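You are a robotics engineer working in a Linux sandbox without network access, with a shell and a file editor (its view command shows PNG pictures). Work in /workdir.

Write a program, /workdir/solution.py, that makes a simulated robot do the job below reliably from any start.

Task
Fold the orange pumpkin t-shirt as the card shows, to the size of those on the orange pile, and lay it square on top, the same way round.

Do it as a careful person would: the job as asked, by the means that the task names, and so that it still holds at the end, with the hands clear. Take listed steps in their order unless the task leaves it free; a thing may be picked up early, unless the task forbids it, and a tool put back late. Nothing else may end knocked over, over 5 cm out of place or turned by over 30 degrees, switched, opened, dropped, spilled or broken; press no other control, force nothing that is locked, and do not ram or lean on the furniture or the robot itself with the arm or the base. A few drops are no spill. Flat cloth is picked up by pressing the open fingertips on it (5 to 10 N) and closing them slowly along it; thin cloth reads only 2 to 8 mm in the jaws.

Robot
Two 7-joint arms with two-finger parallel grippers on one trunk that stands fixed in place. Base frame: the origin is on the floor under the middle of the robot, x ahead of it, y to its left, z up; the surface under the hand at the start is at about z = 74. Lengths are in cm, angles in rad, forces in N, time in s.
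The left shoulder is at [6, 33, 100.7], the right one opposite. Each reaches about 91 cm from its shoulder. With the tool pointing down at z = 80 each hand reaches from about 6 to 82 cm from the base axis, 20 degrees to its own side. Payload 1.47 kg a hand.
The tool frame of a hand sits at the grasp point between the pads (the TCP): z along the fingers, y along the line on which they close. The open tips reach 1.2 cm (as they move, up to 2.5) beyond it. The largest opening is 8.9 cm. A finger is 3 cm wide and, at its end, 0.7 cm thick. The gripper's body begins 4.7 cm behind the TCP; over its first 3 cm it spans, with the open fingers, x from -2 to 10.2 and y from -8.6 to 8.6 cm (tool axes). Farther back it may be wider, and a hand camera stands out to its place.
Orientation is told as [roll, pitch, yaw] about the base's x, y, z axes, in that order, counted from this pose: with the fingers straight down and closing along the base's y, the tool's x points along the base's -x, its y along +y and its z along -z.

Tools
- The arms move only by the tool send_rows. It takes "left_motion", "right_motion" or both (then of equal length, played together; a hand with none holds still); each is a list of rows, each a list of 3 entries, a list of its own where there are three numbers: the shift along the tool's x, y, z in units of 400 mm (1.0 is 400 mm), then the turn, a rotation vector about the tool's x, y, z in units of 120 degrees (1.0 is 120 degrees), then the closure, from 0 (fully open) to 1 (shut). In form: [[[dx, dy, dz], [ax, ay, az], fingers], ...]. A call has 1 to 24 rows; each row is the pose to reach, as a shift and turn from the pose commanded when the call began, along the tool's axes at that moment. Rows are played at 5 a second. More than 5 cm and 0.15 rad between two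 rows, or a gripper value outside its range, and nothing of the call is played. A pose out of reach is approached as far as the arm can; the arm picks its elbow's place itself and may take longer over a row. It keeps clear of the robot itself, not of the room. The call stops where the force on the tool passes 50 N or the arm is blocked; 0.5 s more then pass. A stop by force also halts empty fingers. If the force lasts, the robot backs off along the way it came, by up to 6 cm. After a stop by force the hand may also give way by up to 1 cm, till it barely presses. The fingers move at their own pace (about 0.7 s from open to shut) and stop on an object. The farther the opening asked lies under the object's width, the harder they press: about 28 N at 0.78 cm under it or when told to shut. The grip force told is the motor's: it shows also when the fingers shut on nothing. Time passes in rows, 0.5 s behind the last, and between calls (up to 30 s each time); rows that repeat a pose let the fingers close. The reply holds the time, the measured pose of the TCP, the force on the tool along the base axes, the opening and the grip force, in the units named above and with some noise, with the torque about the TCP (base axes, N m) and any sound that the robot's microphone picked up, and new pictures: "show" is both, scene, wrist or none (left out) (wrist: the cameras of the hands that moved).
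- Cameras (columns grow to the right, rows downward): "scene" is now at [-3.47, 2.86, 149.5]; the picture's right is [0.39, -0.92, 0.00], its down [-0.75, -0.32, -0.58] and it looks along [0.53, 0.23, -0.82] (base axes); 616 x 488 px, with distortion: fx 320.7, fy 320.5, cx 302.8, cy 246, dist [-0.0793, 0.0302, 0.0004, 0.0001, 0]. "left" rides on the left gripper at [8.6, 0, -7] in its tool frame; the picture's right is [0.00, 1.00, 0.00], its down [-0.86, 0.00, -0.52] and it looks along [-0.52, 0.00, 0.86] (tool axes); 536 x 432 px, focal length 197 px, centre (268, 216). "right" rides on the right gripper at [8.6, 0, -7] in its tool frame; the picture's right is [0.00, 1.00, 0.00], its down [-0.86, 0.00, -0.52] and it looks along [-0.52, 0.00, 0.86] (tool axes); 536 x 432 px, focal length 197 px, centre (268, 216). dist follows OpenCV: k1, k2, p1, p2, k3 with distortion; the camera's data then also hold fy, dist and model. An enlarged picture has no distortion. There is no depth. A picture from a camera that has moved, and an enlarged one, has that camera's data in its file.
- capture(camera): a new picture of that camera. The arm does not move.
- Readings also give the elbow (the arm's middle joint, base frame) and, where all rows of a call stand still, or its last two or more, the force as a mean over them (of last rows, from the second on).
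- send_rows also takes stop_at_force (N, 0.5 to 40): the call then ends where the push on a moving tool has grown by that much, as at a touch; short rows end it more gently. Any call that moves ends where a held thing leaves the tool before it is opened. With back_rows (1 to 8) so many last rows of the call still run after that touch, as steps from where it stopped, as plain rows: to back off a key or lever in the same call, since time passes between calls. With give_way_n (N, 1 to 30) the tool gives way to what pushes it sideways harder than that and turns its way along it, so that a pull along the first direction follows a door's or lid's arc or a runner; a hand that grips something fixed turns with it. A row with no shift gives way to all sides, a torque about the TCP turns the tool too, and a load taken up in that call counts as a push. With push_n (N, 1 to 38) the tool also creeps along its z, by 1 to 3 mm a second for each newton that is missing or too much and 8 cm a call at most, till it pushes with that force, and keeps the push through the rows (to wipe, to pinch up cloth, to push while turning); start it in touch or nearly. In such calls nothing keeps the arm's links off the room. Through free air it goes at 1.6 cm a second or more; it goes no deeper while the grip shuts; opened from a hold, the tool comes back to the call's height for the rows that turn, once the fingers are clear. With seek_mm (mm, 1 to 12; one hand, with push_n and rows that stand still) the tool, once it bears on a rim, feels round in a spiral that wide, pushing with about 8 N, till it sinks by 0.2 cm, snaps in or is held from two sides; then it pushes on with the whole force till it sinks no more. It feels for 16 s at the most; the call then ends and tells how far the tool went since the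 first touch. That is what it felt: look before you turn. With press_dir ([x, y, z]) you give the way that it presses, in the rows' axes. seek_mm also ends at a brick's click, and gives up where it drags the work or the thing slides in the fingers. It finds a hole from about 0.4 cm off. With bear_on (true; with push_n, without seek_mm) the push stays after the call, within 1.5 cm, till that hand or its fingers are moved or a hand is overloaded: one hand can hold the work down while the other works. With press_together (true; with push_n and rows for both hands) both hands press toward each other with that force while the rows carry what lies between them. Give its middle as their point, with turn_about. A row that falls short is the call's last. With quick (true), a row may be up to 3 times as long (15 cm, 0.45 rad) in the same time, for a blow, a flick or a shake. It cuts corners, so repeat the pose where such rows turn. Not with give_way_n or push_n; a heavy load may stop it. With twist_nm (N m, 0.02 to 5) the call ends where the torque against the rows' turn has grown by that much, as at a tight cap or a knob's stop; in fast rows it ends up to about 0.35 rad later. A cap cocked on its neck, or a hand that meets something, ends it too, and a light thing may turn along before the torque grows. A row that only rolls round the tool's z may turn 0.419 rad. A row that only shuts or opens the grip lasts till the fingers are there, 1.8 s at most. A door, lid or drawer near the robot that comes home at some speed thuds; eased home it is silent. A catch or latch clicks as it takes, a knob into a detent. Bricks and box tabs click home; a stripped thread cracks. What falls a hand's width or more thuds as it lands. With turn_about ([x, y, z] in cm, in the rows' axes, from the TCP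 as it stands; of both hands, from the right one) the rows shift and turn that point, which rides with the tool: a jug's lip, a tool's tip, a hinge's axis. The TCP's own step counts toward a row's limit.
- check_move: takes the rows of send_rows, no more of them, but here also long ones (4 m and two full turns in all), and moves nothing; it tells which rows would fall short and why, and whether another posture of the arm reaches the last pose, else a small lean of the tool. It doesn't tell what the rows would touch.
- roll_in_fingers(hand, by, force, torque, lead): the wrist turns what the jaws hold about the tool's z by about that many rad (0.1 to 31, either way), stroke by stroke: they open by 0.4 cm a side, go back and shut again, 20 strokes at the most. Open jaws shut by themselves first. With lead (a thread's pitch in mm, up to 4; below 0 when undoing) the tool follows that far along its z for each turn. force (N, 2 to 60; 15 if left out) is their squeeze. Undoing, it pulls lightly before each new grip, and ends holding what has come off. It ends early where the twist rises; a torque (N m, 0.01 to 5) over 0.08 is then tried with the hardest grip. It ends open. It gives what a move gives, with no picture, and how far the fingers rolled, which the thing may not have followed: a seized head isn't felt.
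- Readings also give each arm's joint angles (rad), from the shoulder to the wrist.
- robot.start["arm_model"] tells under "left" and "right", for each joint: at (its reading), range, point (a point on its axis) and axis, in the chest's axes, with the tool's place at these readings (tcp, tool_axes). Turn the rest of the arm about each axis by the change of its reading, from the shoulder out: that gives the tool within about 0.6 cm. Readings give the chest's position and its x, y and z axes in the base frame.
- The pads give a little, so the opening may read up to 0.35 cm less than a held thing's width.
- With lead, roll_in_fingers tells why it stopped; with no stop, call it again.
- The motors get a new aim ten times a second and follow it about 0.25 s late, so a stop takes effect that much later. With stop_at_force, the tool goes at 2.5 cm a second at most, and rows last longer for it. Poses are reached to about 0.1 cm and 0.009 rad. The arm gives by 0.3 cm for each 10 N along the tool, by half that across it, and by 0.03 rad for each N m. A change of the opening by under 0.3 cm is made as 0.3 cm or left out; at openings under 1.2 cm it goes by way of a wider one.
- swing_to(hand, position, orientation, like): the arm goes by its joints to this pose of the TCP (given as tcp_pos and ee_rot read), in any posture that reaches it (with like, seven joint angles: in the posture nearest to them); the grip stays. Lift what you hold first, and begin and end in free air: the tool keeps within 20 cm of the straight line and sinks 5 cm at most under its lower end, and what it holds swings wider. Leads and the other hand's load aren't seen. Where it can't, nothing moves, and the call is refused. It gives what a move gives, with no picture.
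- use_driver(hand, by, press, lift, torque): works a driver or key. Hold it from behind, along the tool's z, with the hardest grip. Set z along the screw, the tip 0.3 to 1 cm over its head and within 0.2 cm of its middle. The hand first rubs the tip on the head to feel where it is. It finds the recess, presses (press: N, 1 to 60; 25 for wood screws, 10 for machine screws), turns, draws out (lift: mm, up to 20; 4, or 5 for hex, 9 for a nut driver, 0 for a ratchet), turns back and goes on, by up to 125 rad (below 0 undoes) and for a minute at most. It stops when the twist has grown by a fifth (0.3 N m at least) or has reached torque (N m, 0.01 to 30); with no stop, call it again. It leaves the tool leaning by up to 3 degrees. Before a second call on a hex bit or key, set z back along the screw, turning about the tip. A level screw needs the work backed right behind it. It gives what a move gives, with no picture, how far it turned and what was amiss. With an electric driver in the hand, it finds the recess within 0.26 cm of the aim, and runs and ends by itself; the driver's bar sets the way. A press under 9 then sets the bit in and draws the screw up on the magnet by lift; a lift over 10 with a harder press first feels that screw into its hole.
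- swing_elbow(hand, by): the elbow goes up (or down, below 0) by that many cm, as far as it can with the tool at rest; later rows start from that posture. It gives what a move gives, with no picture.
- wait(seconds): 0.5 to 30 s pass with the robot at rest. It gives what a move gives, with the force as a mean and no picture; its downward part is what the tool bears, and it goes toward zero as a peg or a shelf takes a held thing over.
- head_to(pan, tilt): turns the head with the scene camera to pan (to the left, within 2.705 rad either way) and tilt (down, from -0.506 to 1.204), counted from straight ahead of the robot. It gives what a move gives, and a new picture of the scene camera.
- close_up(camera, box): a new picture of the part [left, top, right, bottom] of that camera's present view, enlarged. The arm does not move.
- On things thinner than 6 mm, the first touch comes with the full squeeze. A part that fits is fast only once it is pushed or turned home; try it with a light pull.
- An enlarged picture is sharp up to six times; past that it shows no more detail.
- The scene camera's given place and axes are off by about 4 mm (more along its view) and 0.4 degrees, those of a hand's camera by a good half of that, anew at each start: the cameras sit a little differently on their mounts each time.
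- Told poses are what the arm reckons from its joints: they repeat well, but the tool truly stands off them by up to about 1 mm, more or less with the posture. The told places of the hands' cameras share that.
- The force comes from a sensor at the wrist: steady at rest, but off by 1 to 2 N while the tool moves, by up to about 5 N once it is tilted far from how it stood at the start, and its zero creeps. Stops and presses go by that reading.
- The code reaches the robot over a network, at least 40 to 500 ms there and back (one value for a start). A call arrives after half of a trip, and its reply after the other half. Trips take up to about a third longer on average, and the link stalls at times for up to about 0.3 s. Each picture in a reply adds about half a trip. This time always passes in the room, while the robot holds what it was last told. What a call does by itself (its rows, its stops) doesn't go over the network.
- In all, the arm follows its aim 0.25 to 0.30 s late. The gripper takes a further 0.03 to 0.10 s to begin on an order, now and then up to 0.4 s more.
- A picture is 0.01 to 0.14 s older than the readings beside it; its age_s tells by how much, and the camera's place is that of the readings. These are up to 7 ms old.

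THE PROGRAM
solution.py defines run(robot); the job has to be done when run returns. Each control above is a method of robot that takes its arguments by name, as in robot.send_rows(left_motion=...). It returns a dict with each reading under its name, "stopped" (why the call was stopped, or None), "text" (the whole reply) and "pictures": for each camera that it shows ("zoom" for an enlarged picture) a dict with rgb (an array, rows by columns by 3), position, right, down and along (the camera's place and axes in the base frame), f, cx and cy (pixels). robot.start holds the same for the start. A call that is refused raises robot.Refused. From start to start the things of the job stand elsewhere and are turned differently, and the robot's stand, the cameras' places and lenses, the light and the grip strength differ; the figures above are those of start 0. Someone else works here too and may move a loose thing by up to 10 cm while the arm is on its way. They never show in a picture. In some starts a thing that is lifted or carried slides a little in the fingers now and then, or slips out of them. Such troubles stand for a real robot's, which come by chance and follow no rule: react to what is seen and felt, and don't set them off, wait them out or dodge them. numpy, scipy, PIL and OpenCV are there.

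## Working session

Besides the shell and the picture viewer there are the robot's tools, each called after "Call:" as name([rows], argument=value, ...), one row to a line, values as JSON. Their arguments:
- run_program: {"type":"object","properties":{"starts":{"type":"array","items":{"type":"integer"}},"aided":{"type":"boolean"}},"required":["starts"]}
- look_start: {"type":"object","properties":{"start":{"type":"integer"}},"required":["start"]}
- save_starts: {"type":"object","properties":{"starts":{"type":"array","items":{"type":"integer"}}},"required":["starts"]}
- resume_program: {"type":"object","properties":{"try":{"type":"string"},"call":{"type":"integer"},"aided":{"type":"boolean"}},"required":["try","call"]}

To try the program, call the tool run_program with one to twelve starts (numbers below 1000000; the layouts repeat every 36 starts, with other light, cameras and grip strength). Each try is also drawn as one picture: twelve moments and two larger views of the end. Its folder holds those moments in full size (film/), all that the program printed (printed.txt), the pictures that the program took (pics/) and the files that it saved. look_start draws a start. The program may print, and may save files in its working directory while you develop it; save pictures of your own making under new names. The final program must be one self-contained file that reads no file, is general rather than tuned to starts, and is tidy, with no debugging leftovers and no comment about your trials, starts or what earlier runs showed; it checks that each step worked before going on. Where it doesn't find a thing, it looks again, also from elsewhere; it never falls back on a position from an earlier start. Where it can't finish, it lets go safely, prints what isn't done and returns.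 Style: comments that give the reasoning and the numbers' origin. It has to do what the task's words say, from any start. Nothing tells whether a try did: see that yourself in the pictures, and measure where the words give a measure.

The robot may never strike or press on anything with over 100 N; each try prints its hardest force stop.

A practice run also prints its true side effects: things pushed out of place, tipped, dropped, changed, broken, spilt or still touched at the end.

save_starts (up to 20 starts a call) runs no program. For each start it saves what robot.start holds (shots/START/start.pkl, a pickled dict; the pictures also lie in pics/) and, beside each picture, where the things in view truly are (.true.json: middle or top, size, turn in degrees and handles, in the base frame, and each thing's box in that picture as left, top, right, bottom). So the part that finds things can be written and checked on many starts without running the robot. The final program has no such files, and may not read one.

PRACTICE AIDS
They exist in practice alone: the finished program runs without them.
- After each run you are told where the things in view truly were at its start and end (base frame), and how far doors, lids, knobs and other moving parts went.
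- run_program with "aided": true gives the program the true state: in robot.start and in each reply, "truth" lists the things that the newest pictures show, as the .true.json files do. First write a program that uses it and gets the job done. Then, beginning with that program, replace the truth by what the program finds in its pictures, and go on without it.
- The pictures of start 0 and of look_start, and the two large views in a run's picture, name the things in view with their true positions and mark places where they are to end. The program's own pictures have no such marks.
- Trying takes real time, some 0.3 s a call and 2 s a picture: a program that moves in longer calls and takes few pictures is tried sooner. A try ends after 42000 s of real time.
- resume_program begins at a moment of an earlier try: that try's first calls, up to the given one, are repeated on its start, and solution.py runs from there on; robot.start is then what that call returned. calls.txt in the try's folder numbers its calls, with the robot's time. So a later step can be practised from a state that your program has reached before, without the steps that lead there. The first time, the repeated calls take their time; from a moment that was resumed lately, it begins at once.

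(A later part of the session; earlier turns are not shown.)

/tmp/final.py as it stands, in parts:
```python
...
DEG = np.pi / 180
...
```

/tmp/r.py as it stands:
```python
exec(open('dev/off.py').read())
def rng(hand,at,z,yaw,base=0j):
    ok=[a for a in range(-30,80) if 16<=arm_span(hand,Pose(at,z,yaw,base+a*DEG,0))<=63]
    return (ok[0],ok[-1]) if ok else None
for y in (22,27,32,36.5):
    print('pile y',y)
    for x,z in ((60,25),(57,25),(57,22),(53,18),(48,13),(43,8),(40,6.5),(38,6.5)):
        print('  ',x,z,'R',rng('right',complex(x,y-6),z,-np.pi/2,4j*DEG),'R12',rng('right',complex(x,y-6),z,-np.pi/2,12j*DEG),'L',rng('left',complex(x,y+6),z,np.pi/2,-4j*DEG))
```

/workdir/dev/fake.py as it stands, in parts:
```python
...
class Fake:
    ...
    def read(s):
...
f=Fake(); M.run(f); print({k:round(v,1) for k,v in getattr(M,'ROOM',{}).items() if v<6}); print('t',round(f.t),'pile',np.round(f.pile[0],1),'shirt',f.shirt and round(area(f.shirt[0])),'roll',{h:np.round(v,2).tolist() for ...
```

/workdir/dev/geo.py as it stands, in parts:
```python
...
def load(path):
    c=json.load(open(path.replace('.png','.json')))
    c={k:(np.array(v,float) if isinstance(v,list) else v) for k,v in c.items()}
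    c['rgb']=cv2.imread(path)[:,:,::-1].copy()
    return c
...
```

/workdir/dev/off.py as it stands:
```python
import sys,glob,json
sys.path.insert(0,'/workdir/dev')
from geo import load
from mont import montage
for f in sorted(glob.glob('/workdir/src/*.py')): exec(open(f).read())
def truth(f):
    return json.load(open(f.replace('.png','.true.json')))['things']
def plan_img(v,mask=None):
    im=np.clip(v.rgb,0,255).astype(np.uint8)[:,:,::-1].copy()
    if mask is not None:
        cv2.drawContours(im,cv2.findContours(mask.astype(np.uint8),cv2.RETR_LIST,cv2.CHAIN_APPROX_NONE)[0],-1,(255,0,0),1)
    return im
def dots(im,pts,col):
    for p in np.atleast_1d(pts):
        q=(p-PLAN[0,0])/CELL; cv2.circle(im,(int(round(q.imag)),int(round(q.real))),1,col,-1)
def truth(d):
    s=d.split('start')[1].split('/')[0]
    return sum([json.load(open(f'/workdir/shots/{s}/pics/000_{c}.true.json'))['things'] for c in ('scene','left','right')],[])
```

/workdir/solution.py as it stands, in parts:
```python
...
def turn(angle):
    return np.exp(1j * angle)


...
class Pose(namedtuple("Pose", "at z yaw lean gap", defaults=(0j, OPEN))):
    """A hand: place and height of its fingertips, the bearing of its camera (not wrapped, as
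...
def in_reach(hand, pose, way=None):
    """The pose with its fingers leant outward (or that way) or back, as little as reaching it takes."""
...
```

Call:
run_program(starts=[24,25,26,27,28,29])

```text
start 24: the program ran to its end; ended at 336 s after 175 calls; force stops 0; side effects: none; picture: runs/047_start24/film.png
truly, at the start (base frame, cm): orange pumpkin t-shirt middle [58.1, 27.8, 74.2], its own corners (two of the hem, then the upper outer ends) [[35.9, 40.3, 74.2], [39.5, 10.4, 74.2], [70.8, 6.1, 74.3], [65.4, 51.8, 74.3]], the middle of its top edge [76.0, 29.9, 74.2], 100% lying open; fudge bar middle [49.5, -12.5, 75.1], turned -4.0 degrees; folded pumpkin t-shirt middle [61.1, 67.7, 77.0], turned -92.0 degrees; folded pumpkin t-shirt middle [60.5, 67.0, 75.0], turned -95.0 degrees
truly, at the end (base frame, cm): orange pumpkin t-shirt middle [60.0, 67.3, 79.3], its own corners (two of the hem, then the upper outer ends) [[66.3, 69.3, 79.5], [67.6, 64.2, 79.1], [65.3, 71.4, 79.6], [59.8, 65.3, 79.5]], the middle of its top edge [70.6, 66.9, 78.2], 27% lying open; orange treat box left front ear middle [42.4, -30.2, 74.1], turned to -0.0 degrees (shut 90.0, open 0.0); orange treat box left wall top middle [50.0, -26.9, 74.1], turned to 0.0 degrees (shut 90.0, open 0.0); orange treat box left outer wall middle [50.0, -29.7, 74.1], turned to -0.0 degrees (shut 90.0, open 0.0); orange treat box left inner wall middle [50.0, -24.2, 74.1], turned to 0.0 degrees (shut 90.0, open 0.0); orange treat box front wall middle [42.3, -41.0, 74.1], turned to 0.0 degrees (shut 90.0, open 0.0); fudge bar middle [49.5, -12.5, 75.1], turned -4.0 degrees; folded pumpkin t-shirt middle [61.4, 67.5, 77.0], turned -92.0 degrees; orange treat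 box middle [50.0, -41.0, 74.1], turned -90.0 degrees; orange treat box left back ear middle [57.6, -30.2, 74.1], turned to 0.0 degrees (shut 90.0, open 0.0); folded pumpkin t-shirt middle [60.8, 67.0, 75.0], turned -94.0 degrees; orange treat box right front ear middle [42.4, -51.8, 74.1], turned to -0.0 degrees (shut 90.0, open 0.0); orange treat box back wall middle [57.7, -41.0, 74.1], turned to -0.0 degrees (shut 90.0, open 0.0); orange treat box right outer wall middle [50.0, -52.3, 74.1], turned to -0.0 degrees (shut 90.0, open 0.0); orange treat box left lid wing middle [65.4, -31.5, 74.1], turned to 0.0 degrees (shut 90.0, open 0.0); orange treat box right wall top middle [50.0, -55.1, 74.1], turned to 0.0 degrees (shut 90.0, open 0.0)
truly, parts that move: orange treat box left inner wall turns from 90 (shut) to 0 (open) degrees: 0 at the start, 0 to 0 on the way, 0 at the end; orange treat box left wall top turns from 90 (shut) to 0 (open) degrees: 0 at the start, 0 to 0 on the way, 0 at the end; orange treat box left front ear turns from 90 (shut) to 0 (open) degrees: -0 at the start, -0 to -0 on the way, -0 at the end; orange treat box left outer wall turns from 90 (shut) to 0 (open) degrees: -0 at the start, -0 to -0 on the way, -0 at the end; orange treat box left back ear turns from 90 (shut) to 0 (open) degrees: 0 at the start, 0 to 0 on the way, 0 at the end; orange treat box front wall turns from 90 (shut) to 0 (open) degrees: 0 at the start, 0 to 0 on the way, 0 at the end; orange treat box right front ear turns from 90 (shut) to 0 (open) degrees: -0 at the start, -0 to -0 on the way, -0 at the end; orange treat box back wall turns from 90 (shut) to 0 (open) degrees: -0 at the start, -0 to -0 on the way, -0 at the end
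The stack measures 16.2 x 19.5 cm; its edges are within 0.8 cm of the pile's.

start 25: the program ran to its end; ended at 429 s after 188 calls; force stops 0; side effects: none; picture: runs/047_start25/film.png
truly, at the start (base frame, cm): orange pumpkin t-shirt middle [55.2, 29.4, 74.2], its own corners (two of the hem, then the upper outer ends) [[33.4, 42.5, 74.2], [36.2, 12.6, 74.2], [67.4, 7.5, 74.3], [63.1, 53.3, 74.3]], the middle of its top edge [73.1, 31.1, 74.2], 100% lying open; fudge bar middle [44.5, -7.5, 75.1], turned -4.0 degrees; orange treat box left inner wall middle [45.0, -19.2, 74.1], turned to 0.0 degrees (shut 90.0, open 0.0); orange treat box left wall top middle [45.0, -21.9, 74.1], turned to 0.0 degrees (shut 90.0, open 0.0); orange treat box left outer wall middle [45.0, -24.7, 74.1], turned to -0.0 degrees (shut 90.0, open 0.0); orange treat box left back ear middle [52.6, -25.2, 74.1], turned to 0.0 degrees (shut 90.0, open 0.0); orange treat box left front ear middle [37.4, -25.2, 74.1], turned to -0.0 degrees (shut 90.0, open 0.0); orange treat box left lid wing middle [60.4, -26.5, 74.1], turned to 0.0 degrees (shut 90.0, open 0.0); folded pumpkin t-shirt middle [46.5, 70.8, 77.0], turned -79.0 degrees; folded pumpkin t-shirt middle [46.1, 70.3, 75.0], turned -81.0 degrees
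truly, at the end (base frame, cm): orange pumpkin t-shirt middle [45.8, 70.2, 79.2], its own corners (two of the hem, then the upper outer ends) [[53.8, 73.5, 78.9], [55.8, 68.5, 79.1], [49.5, 74.9, 79.5], [48.5, 66.4, 79.0]], the middle of its top edge [55.8, 72.6, 78.5], 28% lying open; orange treat box left front ear middle [37.4, -25.2, 74.1], turned to -0.0 degrees (shut 90.0, open 0.0); orange treat box front wall middle [37.3, -36.0, 74.1], turned to 0.0 degrees (shut 90.0, open 0.0); orange treat box left outer wall middle [45.0, -24.7, 74.1], turned to -0.0 degrees (shut 90.0, open 0.0); orange treat box left wall top middle [45.0, -21.9, 74.1], turned to 0.0 degrees (shut 90.0, open 0.0); orange treat box left inner wall middle [45.0, -19.2, 74.1], turned to 0.0 degrees (shut 90.0, open 0.0); orange treat box middle [45.0, -36.0, 74.1], turned -90.0 degrees; orange treat box left back ear middle [52.6, -25.2, 74.1], turned to 0.0 degrees (shut 90.0, open 0.0); orange treat box back wall middle [52.7, -36.0, 74.1], turned to -0.0 degrees (shut 90.0, open 0.0); orange treat box right front ear middle [37.4, -46.8, 74.1], turned to -0.0 degrees (shut 90.0, open 0.0); folded pumpkin t-shirt middle [46.7, 70.8, 77.0], turned -78.0 degrees; fudge bar middle [44.5, -7.5, 75.1], turned -4.0 degrees; orange treat box right outer wall middle [45.0, -47.3, 74.1], turned to -0.0 degrees (shut 90.0, open 0.0); folded pumpkin t-shirt middle [46.3, 70.5, 75.0], turned -80.0 degrees; orange treat box right wall top middle [45.0, -50.1, 74.1], turned to 0.0 degrees (shut 90.0, open 0.0); orange treat box left lid wing middle [60.4, -26.5, 74.1], turned to 0.0 degrees (shut 90.0, open 0.0)
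truly, parts that move: orange treat box left inner wall turns from 90 (shut) to 0 (open) degrees: 0 at the start, 0 to 0 on the way, 0 at the end; orange treat box left wall top turns from 90 (shut) to 0 (open) degrees: 0 at the start, 0 to 0 on the way, 0 at the end; orange treat box left outer wall turns from 90 (shut) to 0 (open) degrees: -0 at the start, -0 to -0 on the way, -0 at the end; orange treat box left back ear turns from 90 (shut) to 0 (open) degrees: 0 at the start, 0 to 0 on the way, 0 at the end; orange treat box left front ear turns from 90 (shut) to 0 (open) degrees: -0 at the start, -0 to -0 on the way, -0 at the end; orange treat box left lid wing turns from 90 (shut) to 0 (open) degrees: 0 at the start, 0 to 0 on the way, 0 at the end; orange treat box back wall turns from 90 (shut) to 0 (open) degrees: -0 at the start, -0 to -0 on the way, -0 at the end; orange treat box front wall turns from 90 (shut) to 0 (open) degrees: 0 at the start, 0 to 0 on the way, 0 at the end
Looking again, as the cloth does not lie where it was seen.
The stack measures 16.9 x 19.9 cm; its edges are within 1.0 cm of the pile's.

start 26: the program ran to its end; ended at 349 s after 176 calls; force stops 0; side effects: none; picture: runs/047_start26/film.png
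truly, at the start (base frame, cm): orange pumpkin t-shirt middle [57.2, 30.0, 74.2], its own corners (two of the hem, then the upper outer ends) [[35.9, 43.9, 74.2], [37.6, 13.8, 74.2], [68.6, 7.6, 74.3], [65.9, 53.6, 74.3]], the middle of its top edge [75.2, 31.1, 74.2], 100% lying open; folded pumpkin t-shirt middle [54.5, 67.6, 77.0], turned -89.0 degrees; folded pumpkin t-shirt middle [54.0, 66.9, 75.0], turned -92.0 degrees; fudge bar middle [49.5, -12.5, 75.1], turned -4.0 degrees
truly, at the end (base frame, cm): orange pumpkin t-shirt middle [53.8, 67.5, 79.3], its own corners (two of the hem, then the upper outer ends) [[62.5, 70.5, 78.8], [62.3, 63.9, 78.2], [58.6, 70.8, 79.5], [54.4, 64.2, 79.1]], the middle of its top edge [64.1, 67.2, 78.2], 27% lying open; orange treat box left front ear middle [42.4, -30.2, 74.1], turned to -0.0 degrees (shut 90.0, open 0.0); orange treat box left wall top middle [50.0, -26.9, 74.1], turned to 0.0 degrees (shut 90.0, open 0.0); orange treat box left inner wall middle [50.0, -24.2, 74.1], turned to 0.0 degrees (shut 90.0, open 0.0); orange treat box left outer wall middle [50.0, -29.7, 74.1], turned to -0.0 degrees (shut 90.0, open 0.0); orange treat box front wall middle [42.3, -41.0, 74.1], turned to 0.0 degrees (shut 90.0, open 0.0); fudge bar middle [49.5, -12.5, 75.1], turned -4.0 degrees; folded pumpkin t-shirt middle [54.4, 67.6, 77.0], turned -90.0 degrees; orange treat box middle [50.0, -41.0, 74.1], turned -90.0 degrees; folded pumpkin t-shirt middle [53.9, 67.0, 75.0], turned -93.0 degrees; orange treat box left back ear middle [57.6, -30.2, 74.1], turned to 0.0 degrees (shut 90.0, open 0.0); orange treat box right front ear middle [42.4, -51.8, 74.1], turned to -0.0 degrees (shut 90.0, open 0.0); orange treat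 box back wall middle [57.7, -41.0, 74.1], turned to -0.0 degrees (shut 90.0, open 0.0); orange treat box right outer wall middle [50.0, -52.3, 74.1], turned to -0.0 degrees (shut 90.0, open 0.0); orange treat box left lid wing middle [65.4, -31.5, 74.1], turned to 0.0 degrees (shut 90.0, open 0.0); orange treat box right wall top middle [50.0, -55.1, 74.1], turned to 0.0 degrees (shut 90.0, open 0.0)
truly, parts that move: orange treat box left inner wall turns from 90 (shut) to 0 (open) degrees: 0 at the start, 0 to 0 on the way, 0 at the end; orange treat box left wall top turns from 90 (shut) to 0 (open) degrees: 0 at the start, 0 to 0 on the way, 0 at the end; orange treat box left front ear turns from 90 (shut) to 0 (open) degrees: -0 at the start, -0 to -0 on the way, -0 at the end; orange treat box left outer wall turns from 90 (shut) to 0 (open) degrees: -0 at the start, -0 to -0 on the way, -0 at the end; orange treat box left back ear turns from 90 (shut) to 0 (open) degrees: 0 at the start, 0 to 0 on the way, 0 at the end; orange treat box front wall turns from 90 (shut) to 0 (open) degrees: 0 at the start, 0 to 0 on the way, 0 at the end; orange treat box right front ear turns from 90 (shut) to 0 (open) degrees: -0 at the start, -0 to -0 on the way, -0 at the end; orange treat box back wall turns from 90 (shut) to 0 (open) degrees: -0 at the start, -0 to -0 on the way, -0 at the end
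The stack measures 16.5 x 19.9 cm; its edges are within 1.3 cm of the pile's.

start 27: the program ran to its end; ended at 420 s after 176 calls; force stops 0; side effects: none; picture: runs/047_start27/film.png
truly, at the start (base frame, cm): orange pumpkin t-shirt middle [51.9, 28.8, 74.2], its own corners (two of the hem, then the upper outer ends) [[31.1, 43.5, 74.2], [31.7, 13.4, 74.2], [62.4, 6.0, 74.3], [61.6, 52.0, 74.3]], the middle of its top edge [69.9, 29.1, 74.2], 100% lying open; fudge bar middle [44.5, -12.5, 75.1], turned -4.0 degrees; folded pumpkin t-shirt middle [48.7, 67.4, 77.0], turned -86.0 degrees; orange treat box left inner wall middle [45.0, -24.2, 74.1], turned to 0.0 degrees (shut 90.0, open 0.0); folded pumpkin t-shirt middle [48.3, 66.7, 75.0], turned -89.0 degrees; orange treat box left wall top middle [45.0, -26.9, 74.1], turned to 0.0 degrees (shut 90.0, open 0.0); orange treat box left outer wall middle [45.0, -29.7, 74.1], turned to -0.0 degrees (shut 90.0, open 0.0); orange treat box left back ear middle [52.6, -30.2, 74.1], turned to 0.0 degrees (shut 90.0, open 0.0); orange treat box left front ear middle [37.4, -30.2, 74.1], turned to -0.0 degrees (shut 90.0, open 0.0); orange treat box left lid wing middle [60.4, -31.5, 74.1], turned to 0.0 degrees (shut 90.0, open 0.0)
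truly, at the end (base frame, cm): orange pumpkin t-shirt middle [48.2, 67.0, 79.1], its own corners (two of the hem, then the upper outer ends) [[56.9, 71.4, 78.7], [57.4, 63.7, 78.6], [51.3, 72.8, 79.5], [50.3, 63.1, 79.0]], the middle of its top edge [58.5, 67.2, 78.2], 28% lying open; orange treat box left front ear middle [37.4, -30.2, 74.1], turned to -0.0 degrees (shut 90.0, open 0.0); orange treat box left wall top middle [45.0, -26.9, 74.1], turned to 0.0 degrees (shut 90.0, open 0.0); orange treat box left outer wall middle [45.0, -29.7, 74.1], turned to -0.0 degrees (shut 90.0, open 0.0); orange treat box left inner wall middle [45.0, -24.2, 74.1], turned to 0.0 degrees (shut 90.0, open 0.0); orange treat box front wall middle [37.3, -41.0, 74.1], turned to 0.0 degrees (shut 90.0, open 0.0); fudge bar middle [44.5, -12.5, 75.1], turned -4.0 degrees; orange treat box middle [45.0, -41.0, 74.1], turned -90.0 degrees; orange treat box left back ear middle [52.6, -30.2, 74.1], turned to 0.0 degrees (shut 90.0, open 0.0); folded pumpkin t-shirt middle [49.0, 67.3, 77.0], turned -87.0 degrees; orange treat box back wall middle [52.7, -41.0, 74.1], turned to -0.0 degrees (shut 90.0, open 0.0); folded pumpkin t-shirt middle [48.6, 66.7, 75.0], turned -89.0 degrees; orange treat box right front ear middle [37.4, -51.8, 74.1], turned to -0.0 degrees (shut 90.0, open 0.0); orange treat box left lid wing middle [60.4, -31.5, 74.1], turned to 0.0 degrees (shut 90.0, open 0.0); orange treat box right outer wall middle [45.0, -52.3, 74.1], turned to -0.0 degrees (shut 90.0, open 0.0); orange treat box lid middle [60.2, -41.0, 74.1], turned to -0.0 degrees (shut 90.0, open 0.0)
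truly, parts that move: orange treat box left inner wall turns from 90 (shut) to 0 (open) degrees: 0 at the start, 0 to 0 on the way, 0 at the end; orange treat box left wall top turns from 90 (shut) to 0 (open) degrees: 0 at the start, 0 to 0 on the way, 0 at the end; orange treat box left outer wall turns from 90 (shut) to 0 (open) degrees: -0 at the start, -0 to -0 on the way, -0 at the end; orange treat box left back ear turns from 90 (shut) to 0 (open) degrees: 0 at the start, 0 to 0 on the way, 0 at the end; orange treat box left front ear turns from 90 (shut) to 0 (open) degrees: -0 at the start, -0 to -0 on the way, -0 at the end; orange treat box left lid wing turns from 90 (shut) to 0 (open) degrees: 0 at the start, 0 to 0 on the way, 0 at the end; orange treat box back wall turns from 90 (shut) to 0 (open) degrees: -0 at the start, -0 to -0 on the way, -0 at the end; orange treat box lid turns from 90 (shut) to 0 (open) degrees: -0 at the start, -0 to -0 on the way, -0 at the end
The stack measures 17.2 x 20.0 cm; its edges are within 1.0 cm of the pile's.

start 28: the program ran to its end; ended at 420 s after 175 calls; force stops 0; side effects: none; picture: runs/047_start28/film.png
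truly, at the start (base frame, cm): orange pumpkin t-shirt middle [60.5, 29.4, 74.2], its own corners (two of the hem, then the upper outer ends) [[39.5, 43.8, 74.2], [40.5, 13.7, 74.2], [71.3, 6.7, 74.3], [69.9, 52.7, 74.3]], the middle of its top edge [78.5, 30.0, 74.2], 100% lying open; fudge bar middle [49.5, -12.5, 75.1], turned -4.0 degrees; folded pumpkin t-shirt middle [53.1, 65.6, 77.0], turned -90.0 degrees; folded pumpkin t-shirt middle [52.6, 64.9, 75.0], turned -93.0 degrees; orange treat box left inner wall middle [50.0, -24.2, 74.1], turned to 0.0 degrees (shut 90.0, open 0.0); orange treat box left wall top middle [50.0, -26.9, 74.1], turned to 0.0 degrees (shut 90.0, open 0.0)
truly, at the end (base frame, cm): orange pumpkin t-shirt middle [52.4, 65.2, 79.2], its own corners (two of the hem, then the upper outer ends) [[61.6, 68.4, 78.7], [61.5, 62.1, 78.5], [57.8, 69.2, 79.5], [52.1, 61.6, 79.6]], the middle of its top edge [62.6, 64.4, 78.2], 26% lying open; orange treat box left front ear middle [42.4, -30.3, 74.1], turned to -0.0 degrees (shut 90.0, open 0.0); orange treat box left wall top middle [50.0, -26.9, 74.1], turned to 0.0 degrees (shut 90.0, open 0.0); orange treat box left outer wall middle [50.0, -29.7, 74.1], turned to -0.0 degrees (shut 90.0, open 0.0); orange treat box left inner wall middle [50.0, -24.2, 74.1], turned to 0.0 degrees (shut 90.0, open 0.0); orange treat box front wall middle [42.3, -41.0, 74.1], turned to 0.0 degrees (shut 90.0, open 0.0); fudge bar middle [49.5, -12.5, 75.1], turned -4.0 degrees; folded pumpkin t-shirt middle [53.1, 65.5, 77.0], turned -91.0 degrees; orange treat box middle [50.0, -41.0, 74.1], turned -90.0 degrees; orange treat box left back ear middle [57.6, -30.3, 74.1], turned to 0.0 degrees (shut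 90.0, open 0.0); folded pumpkin t-shirt middle [52.6, 65.0, 75.0], turned -93.0 degrees; orange treat box right front ear middle [42.4, -51.8, 74.1], turned to -0.0 degrees (shut 90.0, open 0.0); orange treat box back wall middle [57.7, -41.0, 74.1], turned to -0.0 degrees (shut 90.0, open 0.0); orange treat box right outer wall middle [50.0, -52.3, 74.1], turned to -0.0 degrees (shut 90.0, open 0.0); orange treat box left lid wing middle [65.4, -31.6, 74.1], turned to 0.0 degrees (shut 90.0, open 0.0); orange treat box right wall top middle [50.0, -55.1, 74.1], turned to 0.0 degrees (shut 90.0, open 0.0)
truly, parts that move: orange treat box left inner wall turns from 90 (shut) to 0 (open) degrees: 0 at the start, 0 to 0 on the way, 0 at the end; orange treat box left wall top turns from 90 (shut) to 0 (open) degrees: 0 at the start, 0 to 0 on the way, 0 at the end; orange treat box left outer wall turns from 90 (shut) to 0 (open) degrees: -0 at the start, -0 to -0 on the way, -0 at the end; orange treat box left front ear turns from 90 (shut) to 0 (open) degrees: -0 at the start, -0 to -0 on the way, -0 at the end; orange treat box left back ear turns from 90 (shut) to 0 (open) degrees: 0 at the start, 0 to 0 on the way, 0 at the end; orange treat box left lid wing turns from 90 (shut) to 0 (open) degrees: 0 at the start, 0 to 0 on the way, 0 at the end; orange treat box front wall turns from 90 (shut) to 0 (open) degrees: 0 at the start, 0 to 0 on the way, 0 at the end; orange treat box right front ear turns from 90 (shut) to 0 (open) degrees: -0 at the start, -0 to -0 on the way, -0 at the end
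The stack measures 16.0 x 19.4 cm; its edges are within 0.8 cm of the pile's.

start 29: the program ran to its end; ended at 50 s after 23 calls; force stops 0; side effects: costume tee is still touched; picture: runs/047_start29/film.png
truly, at the start (base frame, cm): orange pumpkin t-shirt middle [63.9, 26.6, 74.2], its own corners (two of the hem, then the upper outer ends) [[43.9, 42.3, 74.2], [42.9, 12.3, 74.2], [73.2, 3.2, 74.3], [74.8, 49.2, 74.3]], the middle of its top edge [81.9, 26.0, 74.2], 100% lying open; fudge bar middle [54.5, -12.5, 75.1], turned -4.0 degrees; folded pumpkin t-shirt middle [57.9, 65.7, 77.0], turned -97.0 degrees; orange treat box left inner wall middle [55.0, -24.2, 74.1], turned to 0.0 degrees (shut 90.0, open 0.0); folded pumpkin t-shirt middle [57.1, 65.0, 75.0], turned -99.0 degrees; orange treat box left wall top middle [55.0, -26.9, 74.1], turned to 0.0 degrees (shut 90.0, open 0.0); orange treat box left front ear middle [47.4, -30.2, 74.1], turned to -0.0 degrees (shut 90.0, open 0.0); orange treat box left outer wall middle [55.0, -29.7, 74.1], turned to -0.0 degrees (shut 90.0, open 0.0)
truly, at the end (base frame, cm): orange pumpkin t-shirt middle [63.8, 26.2, 74.3], its own corners (two of the hem, then the upper outer ends) [[44.0, 42.0, 74.2], [43.2, 13.4, 75.1], [73.1, 4.6, 74.9], [74.9, 48.6, 74.2]], the middle of its top edge [81.7, 25.2, 74.2], 100% lying open; fudge bar middle [54.5, -12.5, 75.1], turned -4.0 degrees; orange treat box left inner wall middle [55.0, -24.2, 74.1], turned to 0.0 degrees (shut 90.0, open 0.0); orange treat box left wall top middle [55.0, -26.9, 74.1], turned to 0.0 degrees (shut 90.0, open 0.0); orange treat box left back ear middle [62.6, -30.2, 74.1], turned to 0.0 degrees (shut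 90.0, open 0.0); orange treat box left lid wing middle [70.4, -31.5, 74.1], turned to 0.0 degrees (shut 90.0, open 0.0); folding card middle [97.1, 35.1, 87.3], turned -91.0 degrees; orange treat box left outer wall middle [55.0, -29.7, 74.1], turned to -0.0 degrees (shut 90.0, open 0.0); orange treat box left front ear middle [47.4, -30.2, 74.1], turned to -0.0 degrees (shut 90.0, open 0.0)
truly, parts that move: orange treat box left inner wall turns from 90 (shut) to 0 (open) degrees: 0 at the start, 0 to 0 on the way, 0 at the end; orange treat box left wall top turns from 90 (shut) to 0 (open) degrees: 0 at the start, 0 to 0 on the way, 0 at the end; orange treat box left front ear turns from 90 (shut) to 0 (open) degrees: -0 at the start, -0 to -0 on the way, -0 at the end; orange treat box left outer wall turns from 90 (shut) to 0 (open) degrees: -0 at the start, -0 to -0 on the way, -0 at the end; orange treat box left back ear turns from 90 (shut) to 0 (open) degrees: 0 at the start, 0 to 0 on the way, 0 at the end; orange treat box front wall turns from 90 (shut) to 0 (open) degrees: 0 at the start, 0 to 0 on the way, 0 at the end; orange treat box left lid wing turns from 90 (shut) to 0 (open) degrees: 0 at the start, 0 to 0 on the way, 0 at the end; orange treat box back wall turns from 90 (shut) to 0 (open) degrees: -0 at the start, -0 to -0 on the way, -0 at the end
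Looking again, as the arms would meet.
Not done: the shirt does not lie folded and square on the pile, as the arms would meet.
Not done: the pile is not back in its place with the hands clear, as the arms would meet.
```

```bash
cd /workdir && sed -i 's/c=min(len(rows),4)/c=min(len(rows),3)/' dev/stages.py && python3 dev/stages.py /tmp/b.png -1 12 330 runs/047_*
```

```text
(no output)
```

View /tmp/b.png

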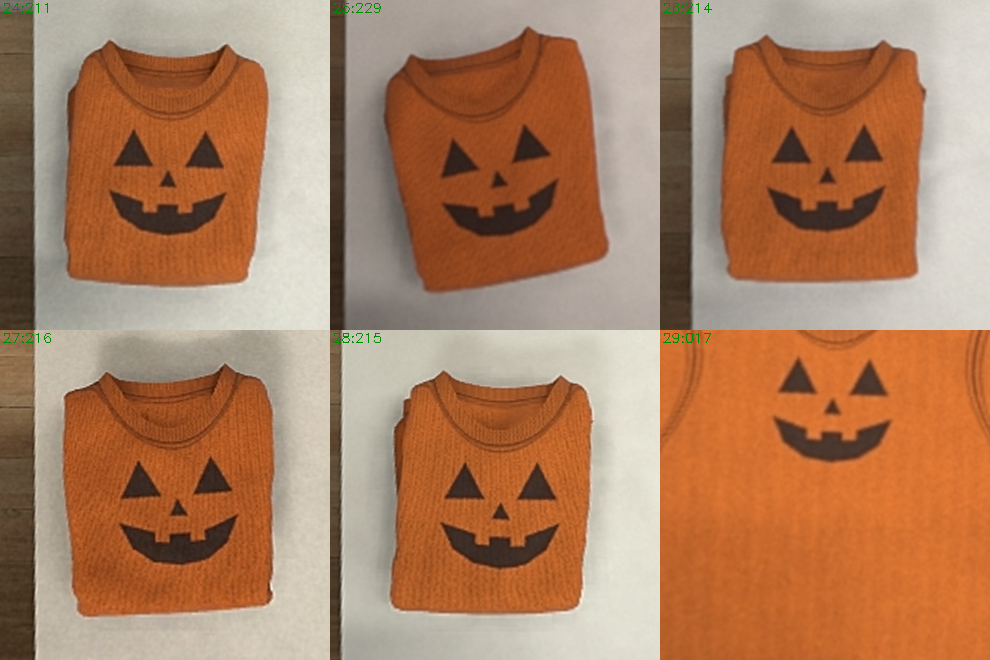

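```bash
cd /workdir && cat dev/fake.py; cat runs/047_start29/calls.txt | tail -11 | tr '\n' ' '; ls dev
```

```text
# a crude stand-in for the robot: perfect kinematics, pictures drawn from a scripted list of cloth states
import sys, types
src=open(sys.argv[1]).read()
M=types.ModuleType('m'); import os; os.makedirs('/tmp/fk/start7',exist_ok=True); os.chdir('/tmp/fk/start7'); exec(compile(src,'solution.py','exec'),M.__dict__)
globals().update({k:v for k,v in M.__dict__.items() if not k.startswith('__')})
import traceback
EDGE,LIM,HOME,FAULT=float(sys.argv[2]),float(sys.argv[3]),complex(sys.argv[4]),sys.argv[5:]
class Fake:
    class Refused(Exception): pass
    def __init__(s):
        s.p={'left':Pose(40+42j,29,np.pi).frame(),'right':Pose(39+4j,31,np.pi).frame()}; s.gap={'left':8.9,'right':8.9}; s.f={h:0 for h in HANDS}
        s.yaw={h:np.pi for h in HANDS}
        s.shirt=(SPREAD,complex(EDGE,LIM)+complex(os.environ.get('AT','3+40j')),turn(float(os.environ.get('ROT',0))*DEG),True); s.pile=(HOME,turn(.1)); s.start=s.read(); s.t=0; s.count={}; s.lost=False; s.roll={h:[0,0] for h in HANDS}; s.lean={}
    def read(s):
        r={'stopped':None,'text':'','clock':getattr(s,'t',0)}
        for h in HANDS:
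            p,R=s.p[h]; r[h+'_tcp_pos']=np.array(p); r[h+'_ee_rot']=Rotation.from_matrix(R@TOOL_DOWN).as_euler('xyz'); r[h+'_force']=[0,0,s.f[h]]
            s.yaw[h]+=np.angle(complex(*R[:2,0])/turn(s.yaw[h]))
            q7=SIDE[h]*(s.yaw[h]-np.angle(outward(h,complex(*(p-24.7*R[:,2])[:2]))))
            if hasattr(s,'roll'): s.roll[h]=[min(s.roll[h][0],q7),max(s.roll[h][1],q7)]
            r[h+'_finger_gap']=s.gap[h] if s.gap[h]>.3 else 0 if s.lost and h=='right' else .3; r[h+'_joint angles']=[0,0,0,2,0,1,q7]
        return r
    def wait(s,seconds): s.t+=seconds; return s.read()
    def swing_to(s,hand,position,orientation,like): s.p[hand]=(np.array(position),Rotation.from_euler('xyz',orientation).as_matrix()@TOOL_DOWN); return s.read()
    def send_rows(s,push_n=0,**kw):
        who=[f.name for f in traceback.extract_stack()]; stop=None
        step=[w for w in who if w in('flip','fold_side','draw_near','turn_strip','fold_hem','fetch_pile','turn_onto_pile','push_pile')]; step=step[0] if step else ''
        for h in HANDS:
            rows=kw.get(h+'_motion')
            if not rows: continue
            assert len(rows)<=24
            p,R=s.p[h]; lp,lR=p,R
            for d,a,g in rows:
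                q,Q=p+R@np.array(d)*40,R@Rotation.from_rotvec(np.array(a)*120*DEG).as_matrix()
                assert np.linalg.norm(q-lp)<=5 and Rotation.from_matrix(lR.T@Q).magnitude()<=.15,(who,np.linalg.norm(q-lp))
                lp,lR=q,Q
            s.p[h]=(q,Q); s.gap[h]=8.9*(1-g); s.f[h]=push_n; n=len(rows)
            if 'pinch' in who and push_n: s.lean[step+h[0]]=round(np.arccos(-Q[2,2]-1e-9)/DEG)
        s.t+=n/5+.7
        for f in list(FAULT):
            a,b,c=f.split(':')
            if a==step and b in who:
                FAULT.remove(f)
                if c=='lost': s.lost=True; stop='lost'
                if c=='miss': s.lost=True
                if c=='stop': stop='force'
                if c=='refuse': raise s.Refused('no')
                if c=='shirt': s.shirt=(s.shirt[0],s.shirt[1]+3+4j,*s.shirt[2:])
                if c.startswith('pile'): s.pile=(s.pile[0]+complex(c[4:] or '3-3j'),s.pile[1])
                if c=='gone': s.shirt=None
        m=s.shirt and s.shirt[0]
        if 'see_shirt' in who or 'see_pile' in who: s.lost=False
        elif 'lay' in who and s.shirt:
            o,a=s.shirt[1:3]
            if step=='flip': s.shirt=(SPREAD,complex(EDGE+15,LIM+7.5),LAID_ALONG,False)
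            if step=='fold_side' and not stop: s.shirt=(ONE_SIDE_IN if m is SPREAD else STRIP,o,a,False)
            if step=='fold_hem' and m is STRIP: s.shirt=(PACKET,o+a*25,a,False)
            if step=='turn_onto_pile': s.shirt=None; s.rel=np.round((sum(complex(*s.p[h][0][:2]) for h in HANDS)/2-s.pile[0])/s.pile[1],1)
        elif push_n and 'press' not in who:
            if step=='draw_near': s.shirt=(m,complex(EDGE+11.5,LIM+8),turn(84*DEG),False)
            if step=='turn_strip': s.shirt=(m,complex(EDGE+36,LIM+11.5),turn(181*DEG),False)
            if step=='fetch_pile': s.pile=(complex(*s.p['left'][0][:2]),1+0j)
        if step=='push_pile' and 'travel' not in who and n>6:
            p,R=s.p['left']; t=p+1.24*R[:,2]; d=unit(complex(*R[:2,2])); s.pile=(complex(*t[:2])+(10.35-.7j)*d,d/1j)
        r=s.read(); r['stopped']=stop; return r
    def capture(s,camera):
        p,R=s.p['left']; c=dict(position=p+R@[8.6,0,-7],right=R@[0,1,0],down=R@[-.856,0,-.517],along=R@[-.517,0,.856],f=197.2,cx=268,cy=216)
        v,u=np.mgrid[:432,:536]; d=((u+.5-268)/197.2)[...,None]*c['right']+((v+.5-216)/197.2)[...,None]*c['down']+c['along']
        def at(h): k=(74+h-c['position'][2])/np.minimum(d[...,2],-1e-3); return c['position'][0]+k*d[...,0]+1j*(c['position'][1]+k*d[...,1])
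        def inside(poly,W):
            g=np.zeros((800,800),np.uint8); cv2.fillPoly(g,[np.round(xy(poly)*8+400).astype(np.int32)],1)
            return g[np.clip(W.imag*8+400.5,0,799).astype(int),np.clip(W.real*8+400.5,0,799).astype(int)]>0
        W=at(0); im=np.where((W.real>EDGE)[...,None],[220,215,205],[50,45,40]).astype(np.uint8)
        im[(abs(W.real-EDGE-15)<5)&(abs(W.imag-LIM+2.4)<2.4)]=[100,50,150]
        if s.shirt:
            m,o,a,up=s.shirt; Z=(at(.6)-o)/a; im[inside(m,Z)]=[210,110,50]
            if up: im[(abs(Z.real-26)<1)&(abs(Z.imag)<4)]=[60,50,45]
        Z=(at(4)-s.pile[0])/s.pile[1]; im[inside(PACKET,Z)]=[210,110,50]; im[(abs(Z.real+3.5)<1)&(abs(Z.imag)<4)]=[60,50,45]
        return {'pictures':{camera:dict(c,rgb=im)}}
    def close_up(s,camera,box): return {'pictures':{'zoom':s.capture('left')['pictures']['left']}}
f=Fake(); M.run(f); print({k:round(v,1) for k,v in getattr(M,'ROOM',{}).items() if v<6}); print('t',round(f.t),'pile',np.round(f.pile[0],1),'shirt',f.shirt and round(area(f.shirt[0])),'roll',{h:np.round(v,2).tolist() for h,v in f.roll.items()},f.lean,'unused',FAULT,getattr(f,'rel',0))
13 28.6 s capture 14 31.9 s send_rows 15 34.7 s send_rows 16 37.1 s send_rows 17 39.8 s send_rows 18 42.0 s send_rows 19 42.5 s capture 20 45.3 s send_rows 21 46.5 s send_rows 22 47.7 s send_rows 23 50.3 s send_rows clear.py
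corners.py
devjob.py
e1.py
e2.py
e3.py
e4.py
ed.py
fake.py
final_v1.py
final_v2.py
geo.py
hook.py
last.sh
lib.py
mk.sh
mont.py
off.py
plans.py
src_before_tidy
stages.py
stereo.py
sum.sh
t_all.py
t_flip.py
t_fold.py
t_hem.py
t_res.py
t_survey.py
t_x.py
t_y.py
top.py
up.py
```

View /workdir/runs/047_start29/film.png

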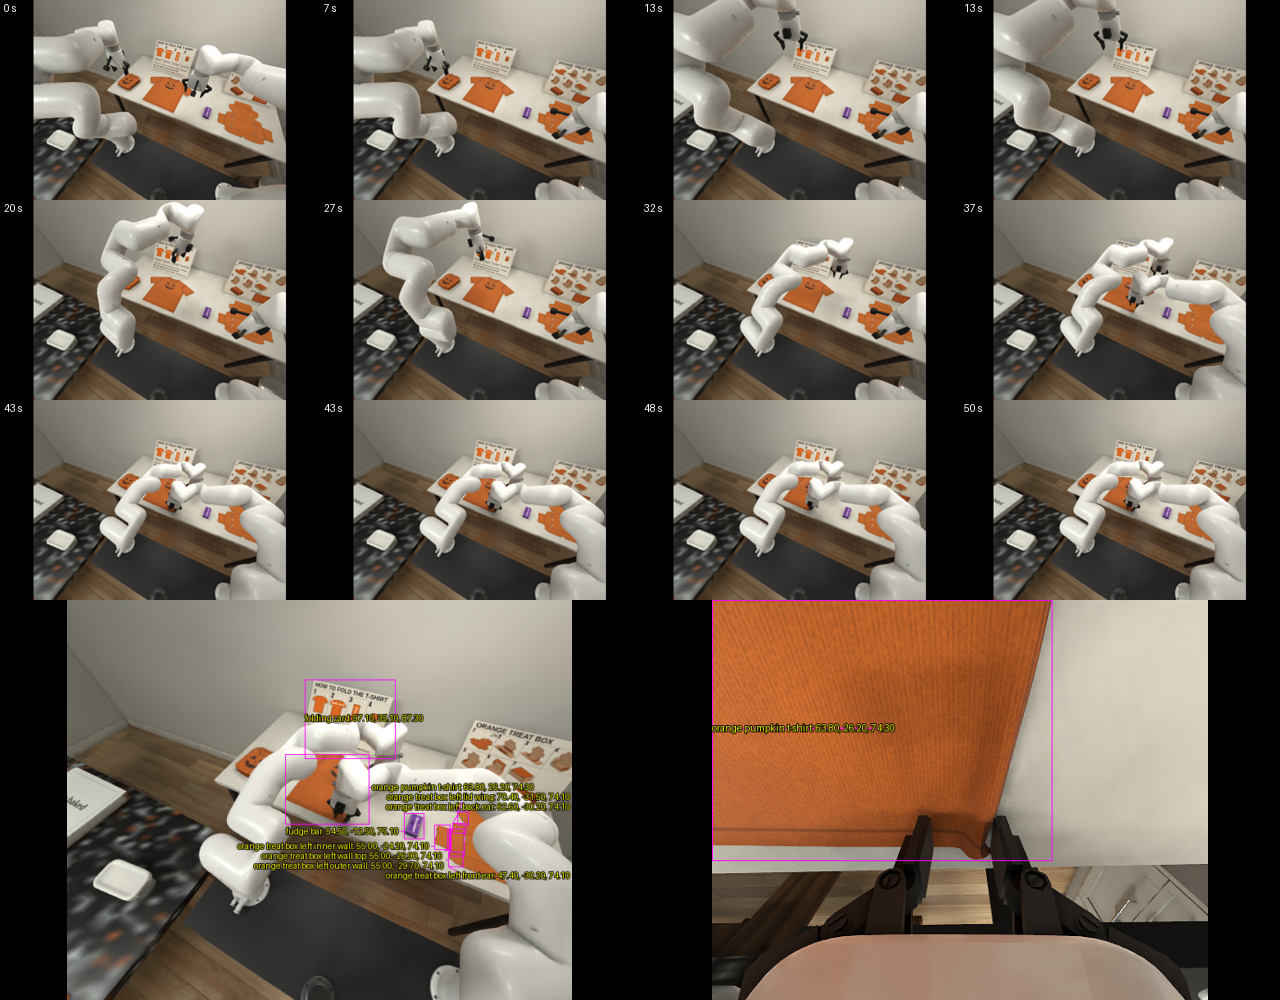

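```bash
cd /workdir && cat > dev/roomlog.py <<'E'

import traceback as _tb, os as _os
ROOM = {}
_room = room_between
def room_between(p):
    r = _room(p); k = "/".join(f.name for f in _tb.extract_stack(limit=14) if f.name in ("flip", "fold_side", "draw_near", "turn_strip", "fold_hem", "fetch_pile", "turn_onto_pile", "push_pile", "survey", "look", "travel", "lift", "lay", "pinch", "rise"))
    ROOM[k] = min(ROOM.get(k, 99), float(r) + 3)
    if _os.environ.get("TRACE") and _os.environ["TRACE"] in k and r < 8: print(k, round(r, 1), {h[0]: (np.round(q.at, 0), round(q.z), round(q.yaw / DEG), np.round(q.lean / DEG)) for h, q in p.items()}.__repr__().replace("np.complex128", ""))
    return max(r, 0)
E
cat src/*.py dev/roomlog.py > /tmp/r.py; sed -i "s/print({k:round(v,1) for k,v in getattr(M,'ROOM',{}).items() if v<6})/print({k:round(v-3,1) for k,v in getattr(M,'ROOM',{}).items() if v<6})/" dev/fake.py
TRACE=flip/li AT=3.9+37.3j ROT=-2 python3 dev/fake.py /tmp/r.py 39.5 -10 58+66j | cut -c1-420
for c in "39.5 -5 58+71j" "34.5 -10 52+66j" "24.5 -10 42+66j"; do echo "== $c"; AT=3.9+37.3j ROT=-2 python3 dev/fake.py /tmp/r.py $c | cut -c1-420; done
```

```text
flip/lift 0.6 {'l': ((71+7j), 3, -5, (0j)), 'r': ((45+15j), 2, -5, (0j))}
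flip/lift 0.5 {'l': ((71+9j), 5, -4, (0j)), 'r': ((45+16j), 4, -4, (0j))}
flip/lift 0.3 {'l': ((72+11j), 7, -2, (0j)), 'r': ((45+17j), 6, -2, (0j))}
flip/lift -0.1 {'l': ((72+13j), 10, -1, (0j)), 'r': ((46+17j), 8, -1, (0j))}
flip/lift -0.4 {'l': ((73+15j), 12, 0, (0j)), 'r': ((46+18j), 10, 0, (0j))}
flip/lift 0.1 {'l': ((74+16j), 14, 6, (3-0j)), 'r': ((48+17j), 12, 6, (3-0j))}
flip/lift 0.7 {'l': ((74+18j), 16, 12, (6-1j)), 'r': ((49+16j), 15, 12, (6-1j))}
flip/lift 1.8 {'l': ((75+20j), 19, 18, (8-1j)), 'r': ((51+15j), 17, 18, (8-1j))}
flip/lift 3.4 {'l': ((75+21j), 21, 24, (11-2j)), 'r': ((53+13j), 19, 24, (11-2j))}
flip/lift 5.1 {'l': ((76+23j), 23, 30, (14-2j)), 'r': ((55+12j), 21, 30, (14-2j))}
flip/lift 6.9 {'l': ((77+24j), 26, 36, (17-2j)), 'r': ((57+11j), 24, 36, (17-2j))}
flip/lift 0.7 {'l': ((71+6j), 1, -2, (1-0j)), 'r': ((45+15j), 1, -2, (0j))}
The stack measures 16.2 x 18.6 cm; its edges are within -0.0 cm of the pile's.
{'flip/pinch/travel': 0.3, 'flip/pinch': 0.3, 'flip/lift': -0.4}
t 313 pile (58.1+66j) shirt None roll {'left': [-1.59, 2.88], 'right': [-2.55, 2.63]} {'flipl': 1, 'flipr': 0, 'fold_sidel': 0, 'fold_sider': 0, 'fold_heml': 7, 'fold_hemr': 9, 'turn_onto_pilel': 13, 'turn_onto_piler': 13} unused [] (9.2-0.1j)
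== 39.5 -5 58+71j
The stack measures 16.2 x 18.6 cm; its edges are within -0.0 cm of the pile's.
{'flip/pinch/travel': 1.4, 'flip/pinch': 1.4, 'flip/lift': -0.2}
t 314 pile (58.1+71j) shirt None roll {'left': [-1.69, 2.88], 'right': [-2.55, 2.67]} {'flipl': 0, 'flipr': 0, 'fold_sidel': 0, 'fold_sider': 0, 'fold_heml': 4, 'fold_hemr': 14, 'turn_onto_pilel': 13, 'turn_onto_piler': 13} unused [] (9.2-0.1j)
== 34.5 -10 52+66j
The stack measures 16.0 x 18.4 cm; its edges are within -0.4 cm of the pile's.
{'flip/lift': 2.2}
t 313 pile (52.1+66j) shirt None roll {'left': [-1.58, 2.88], 'right': [-2.55, 2.63]} {'flipl': 0, 'flipr': 0, 'fold_sidel': 0, 'fold_sider': 0, 'fold_heml': 4, 'fold_hemr': 4, 'turn_onto_pilel': 13, 'turn_onto_piler': 13} unused [] (9.1-0j)
== 24.5 -10 42+66j
The stack measures 16.0 x 18.4 cm; its edges are within -0.4 cm of the pile's.
{}
t 313 pile (42+66j) shirt None roll {'left': [-1.55, 2.88], 'right': [-2.55, 2.63]} {'flipl': 0, 'flipr': 0, 'fold_sidel': 0, 'fold_sider': 0, 'fold_heml': 4, 'fold_hemr': 4, 'turn_onto_pilel': 13, 'turn_onto_piler': 13} unused [] (9.1-0j)
```

```bash
cd /workdir && cat > /tmp/q.py <<'E'
exec(open('/workdir/solution.py').read())
def room(o,rot,ll,lr):
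    a=turn(rot*DEG); L=Pose(o+a*(28.3-21.7j),0.3,rot*DEG,ll*DEG*a,3); R=Pose(o+a*(2-14j),0.3,rot*DEG,lr*DEG*a,3)
    L=in_reach('left',L); return room_between({'left':L,'right':in_reach('right',R)}), abs(L.lean)/DEG
cases=[(38.4+27.3j,-2),(43.4+27.3j,-2),(45.5+23j,-3),(45.5+30j,-5),(45.5+23j,7),(48.4+27j,-2)]
for ll,lr in [(0,0),(5,0),(5j,0),(-5j,0),(-5,0),(0,4),(0,4j),(0,4+4j),(0,8),(0,8j),(-4j,4+4j),(0,6+6j),(0,15)]:
    print(ll,lr,[round(float(room(o,r,ll,lr)[0]),1) for o,r in cases])
print([round(room(o,r,0,0)[1]) for o,r in cases])
E
python3 /tmp/q.py; cat dev/clear.py | head -40; python3 - <<'E'
import glob,json
print([(f[-13:-10],round(json.load(open(f))['position'][2])) for f in sorted(glob.glob('/workdir/runs/047_start25/pics/*_left.json'))])
E
```

```text
0 0 [3.4, 0.6, -1.7, 0.1, -0.9, -3.0]
5 0 [2.5, 0.2, -2.0, -0.1, -1.5, -3.2]
5j 0 [3.3, 0.2, -2.3, 0.0, -1.9, -3.4]
(-0-5j) 0 [3.6, 1.0, -1.0, 0.2, 0.1, -2.5]
-5 0 [3.7, 0.7, -1.4, 0.0, -0.4, -2.8]
0 4 [4.8, 1.3, -0.6, 0.8, 0.1, -2.1]
0 4j [3.6, 0.8, -0.9, 0.0, 0.2, -2.4]
0 (4+4j) [4.9, 1.8, 0.1, 1.0, 1.2, -1.5]
0 8 [5.9, 2.3, 0.8, 1.7, 1.4, -0.7]
0 8j [4.1, 1.5, 0.2, 0.5, 1.3, -1.2]
(-0-4j) (4+4j) [5.2, 2.4, 0.9, 1.4, 2.1, -0.8]
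0 (6+6j) [5.9, 2.6, 1.2, 1.7, 2.4, -0.5]
0 15 [8.4, 4.6, 2.8, 4.0, 3.9, 1.2]
[0, 1, 9, 2, 12, 11]
# least room between the arms from logged joint angles
exec(open('/workdir/dev/off.py').read())
import pickle,re
AM=pickle.load(open('/workdir/shots/0/start.pkl','rb'))['arm_model']
def fk(h,q):
    m=AM[h]; R=np.eye(3); t=np.zeros(3); pts=[]; axs=[]
    for p,a,q0,qi in zip(m['point'],m['axis'],m['at'],q):
        p=R@p+t; a=R@a; pts.append(p); axs.append(a); Q=Rotation.from_rotvec(a*(qi-q0)).as_matrix(); R=Q@R; t=Q@(t-p)+p
    o=np.array([0,0,100.7])
    return np.array(pts)+o,np.array(axs),R@m['tcp']+t+o,R@np.array(m['tool_axes']).T
def balls(h,q):
    P,A,tcp,ax=fk(h,q); w=P[4]
    return np.vstack([tcp+HAND_BALLS[:,:3]@ax.T,np.linspace(w,w+34.25*A[4]*np.sign(A[4]@(P[3]-w)),8)]),np.append(HAND_BALLS[:,3],[4.5]*8)
def room(q):
    (l,a),(r,b)=balls('left',q['l']),balls('right',q['r']); d=np.linalg.norm(l[:,None]-r,axis=2)-a[:,None]-b
    return d.min(),np.unravel_index(d.argmin(),d.shape)
if __name__=='__main__':
  for d in sys.argv[2:]:
    q={}; best={}
    for blk in re.split(r'\n(?=\S)',open(d+'/log.txt').read()):
        m=re.findall(r'\n +([lr]) (\[.*?\]) F.* q(\[.*?\])',blk)
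        for h,p,v in m: q[h]=eval(v); q[h+'p']=p
        if m and len(q)==4:
            r,i=room(q)
            k=(blk.split()[2].split('/')+[''])[0]+('L' if 'look' in blk.split()[2] else '')
            if r<best.get(k,(float(sys.argv[1]),))[0]: best[k]=(round(float(r),1),int(blk.split()[0]))
    print(d,best)
[('000', 113), ('009', 132), ('013', 120), ('017', 120), ('025', 84), ('040', 120), ('049', 83), ('064', 120), ('074', 83), ('083', 120), ('091', 84), ('104', 119), ('113', 83), ('121', 120), ('129', 83), ('136', 119), ('146', 98), ('156', 120), ('160', 114), ('166', 86), ('172', 114), ('178', 83), ('182', 107), ('193', 114), ('209', 114), ('219', 114), ('229', 114)]
```

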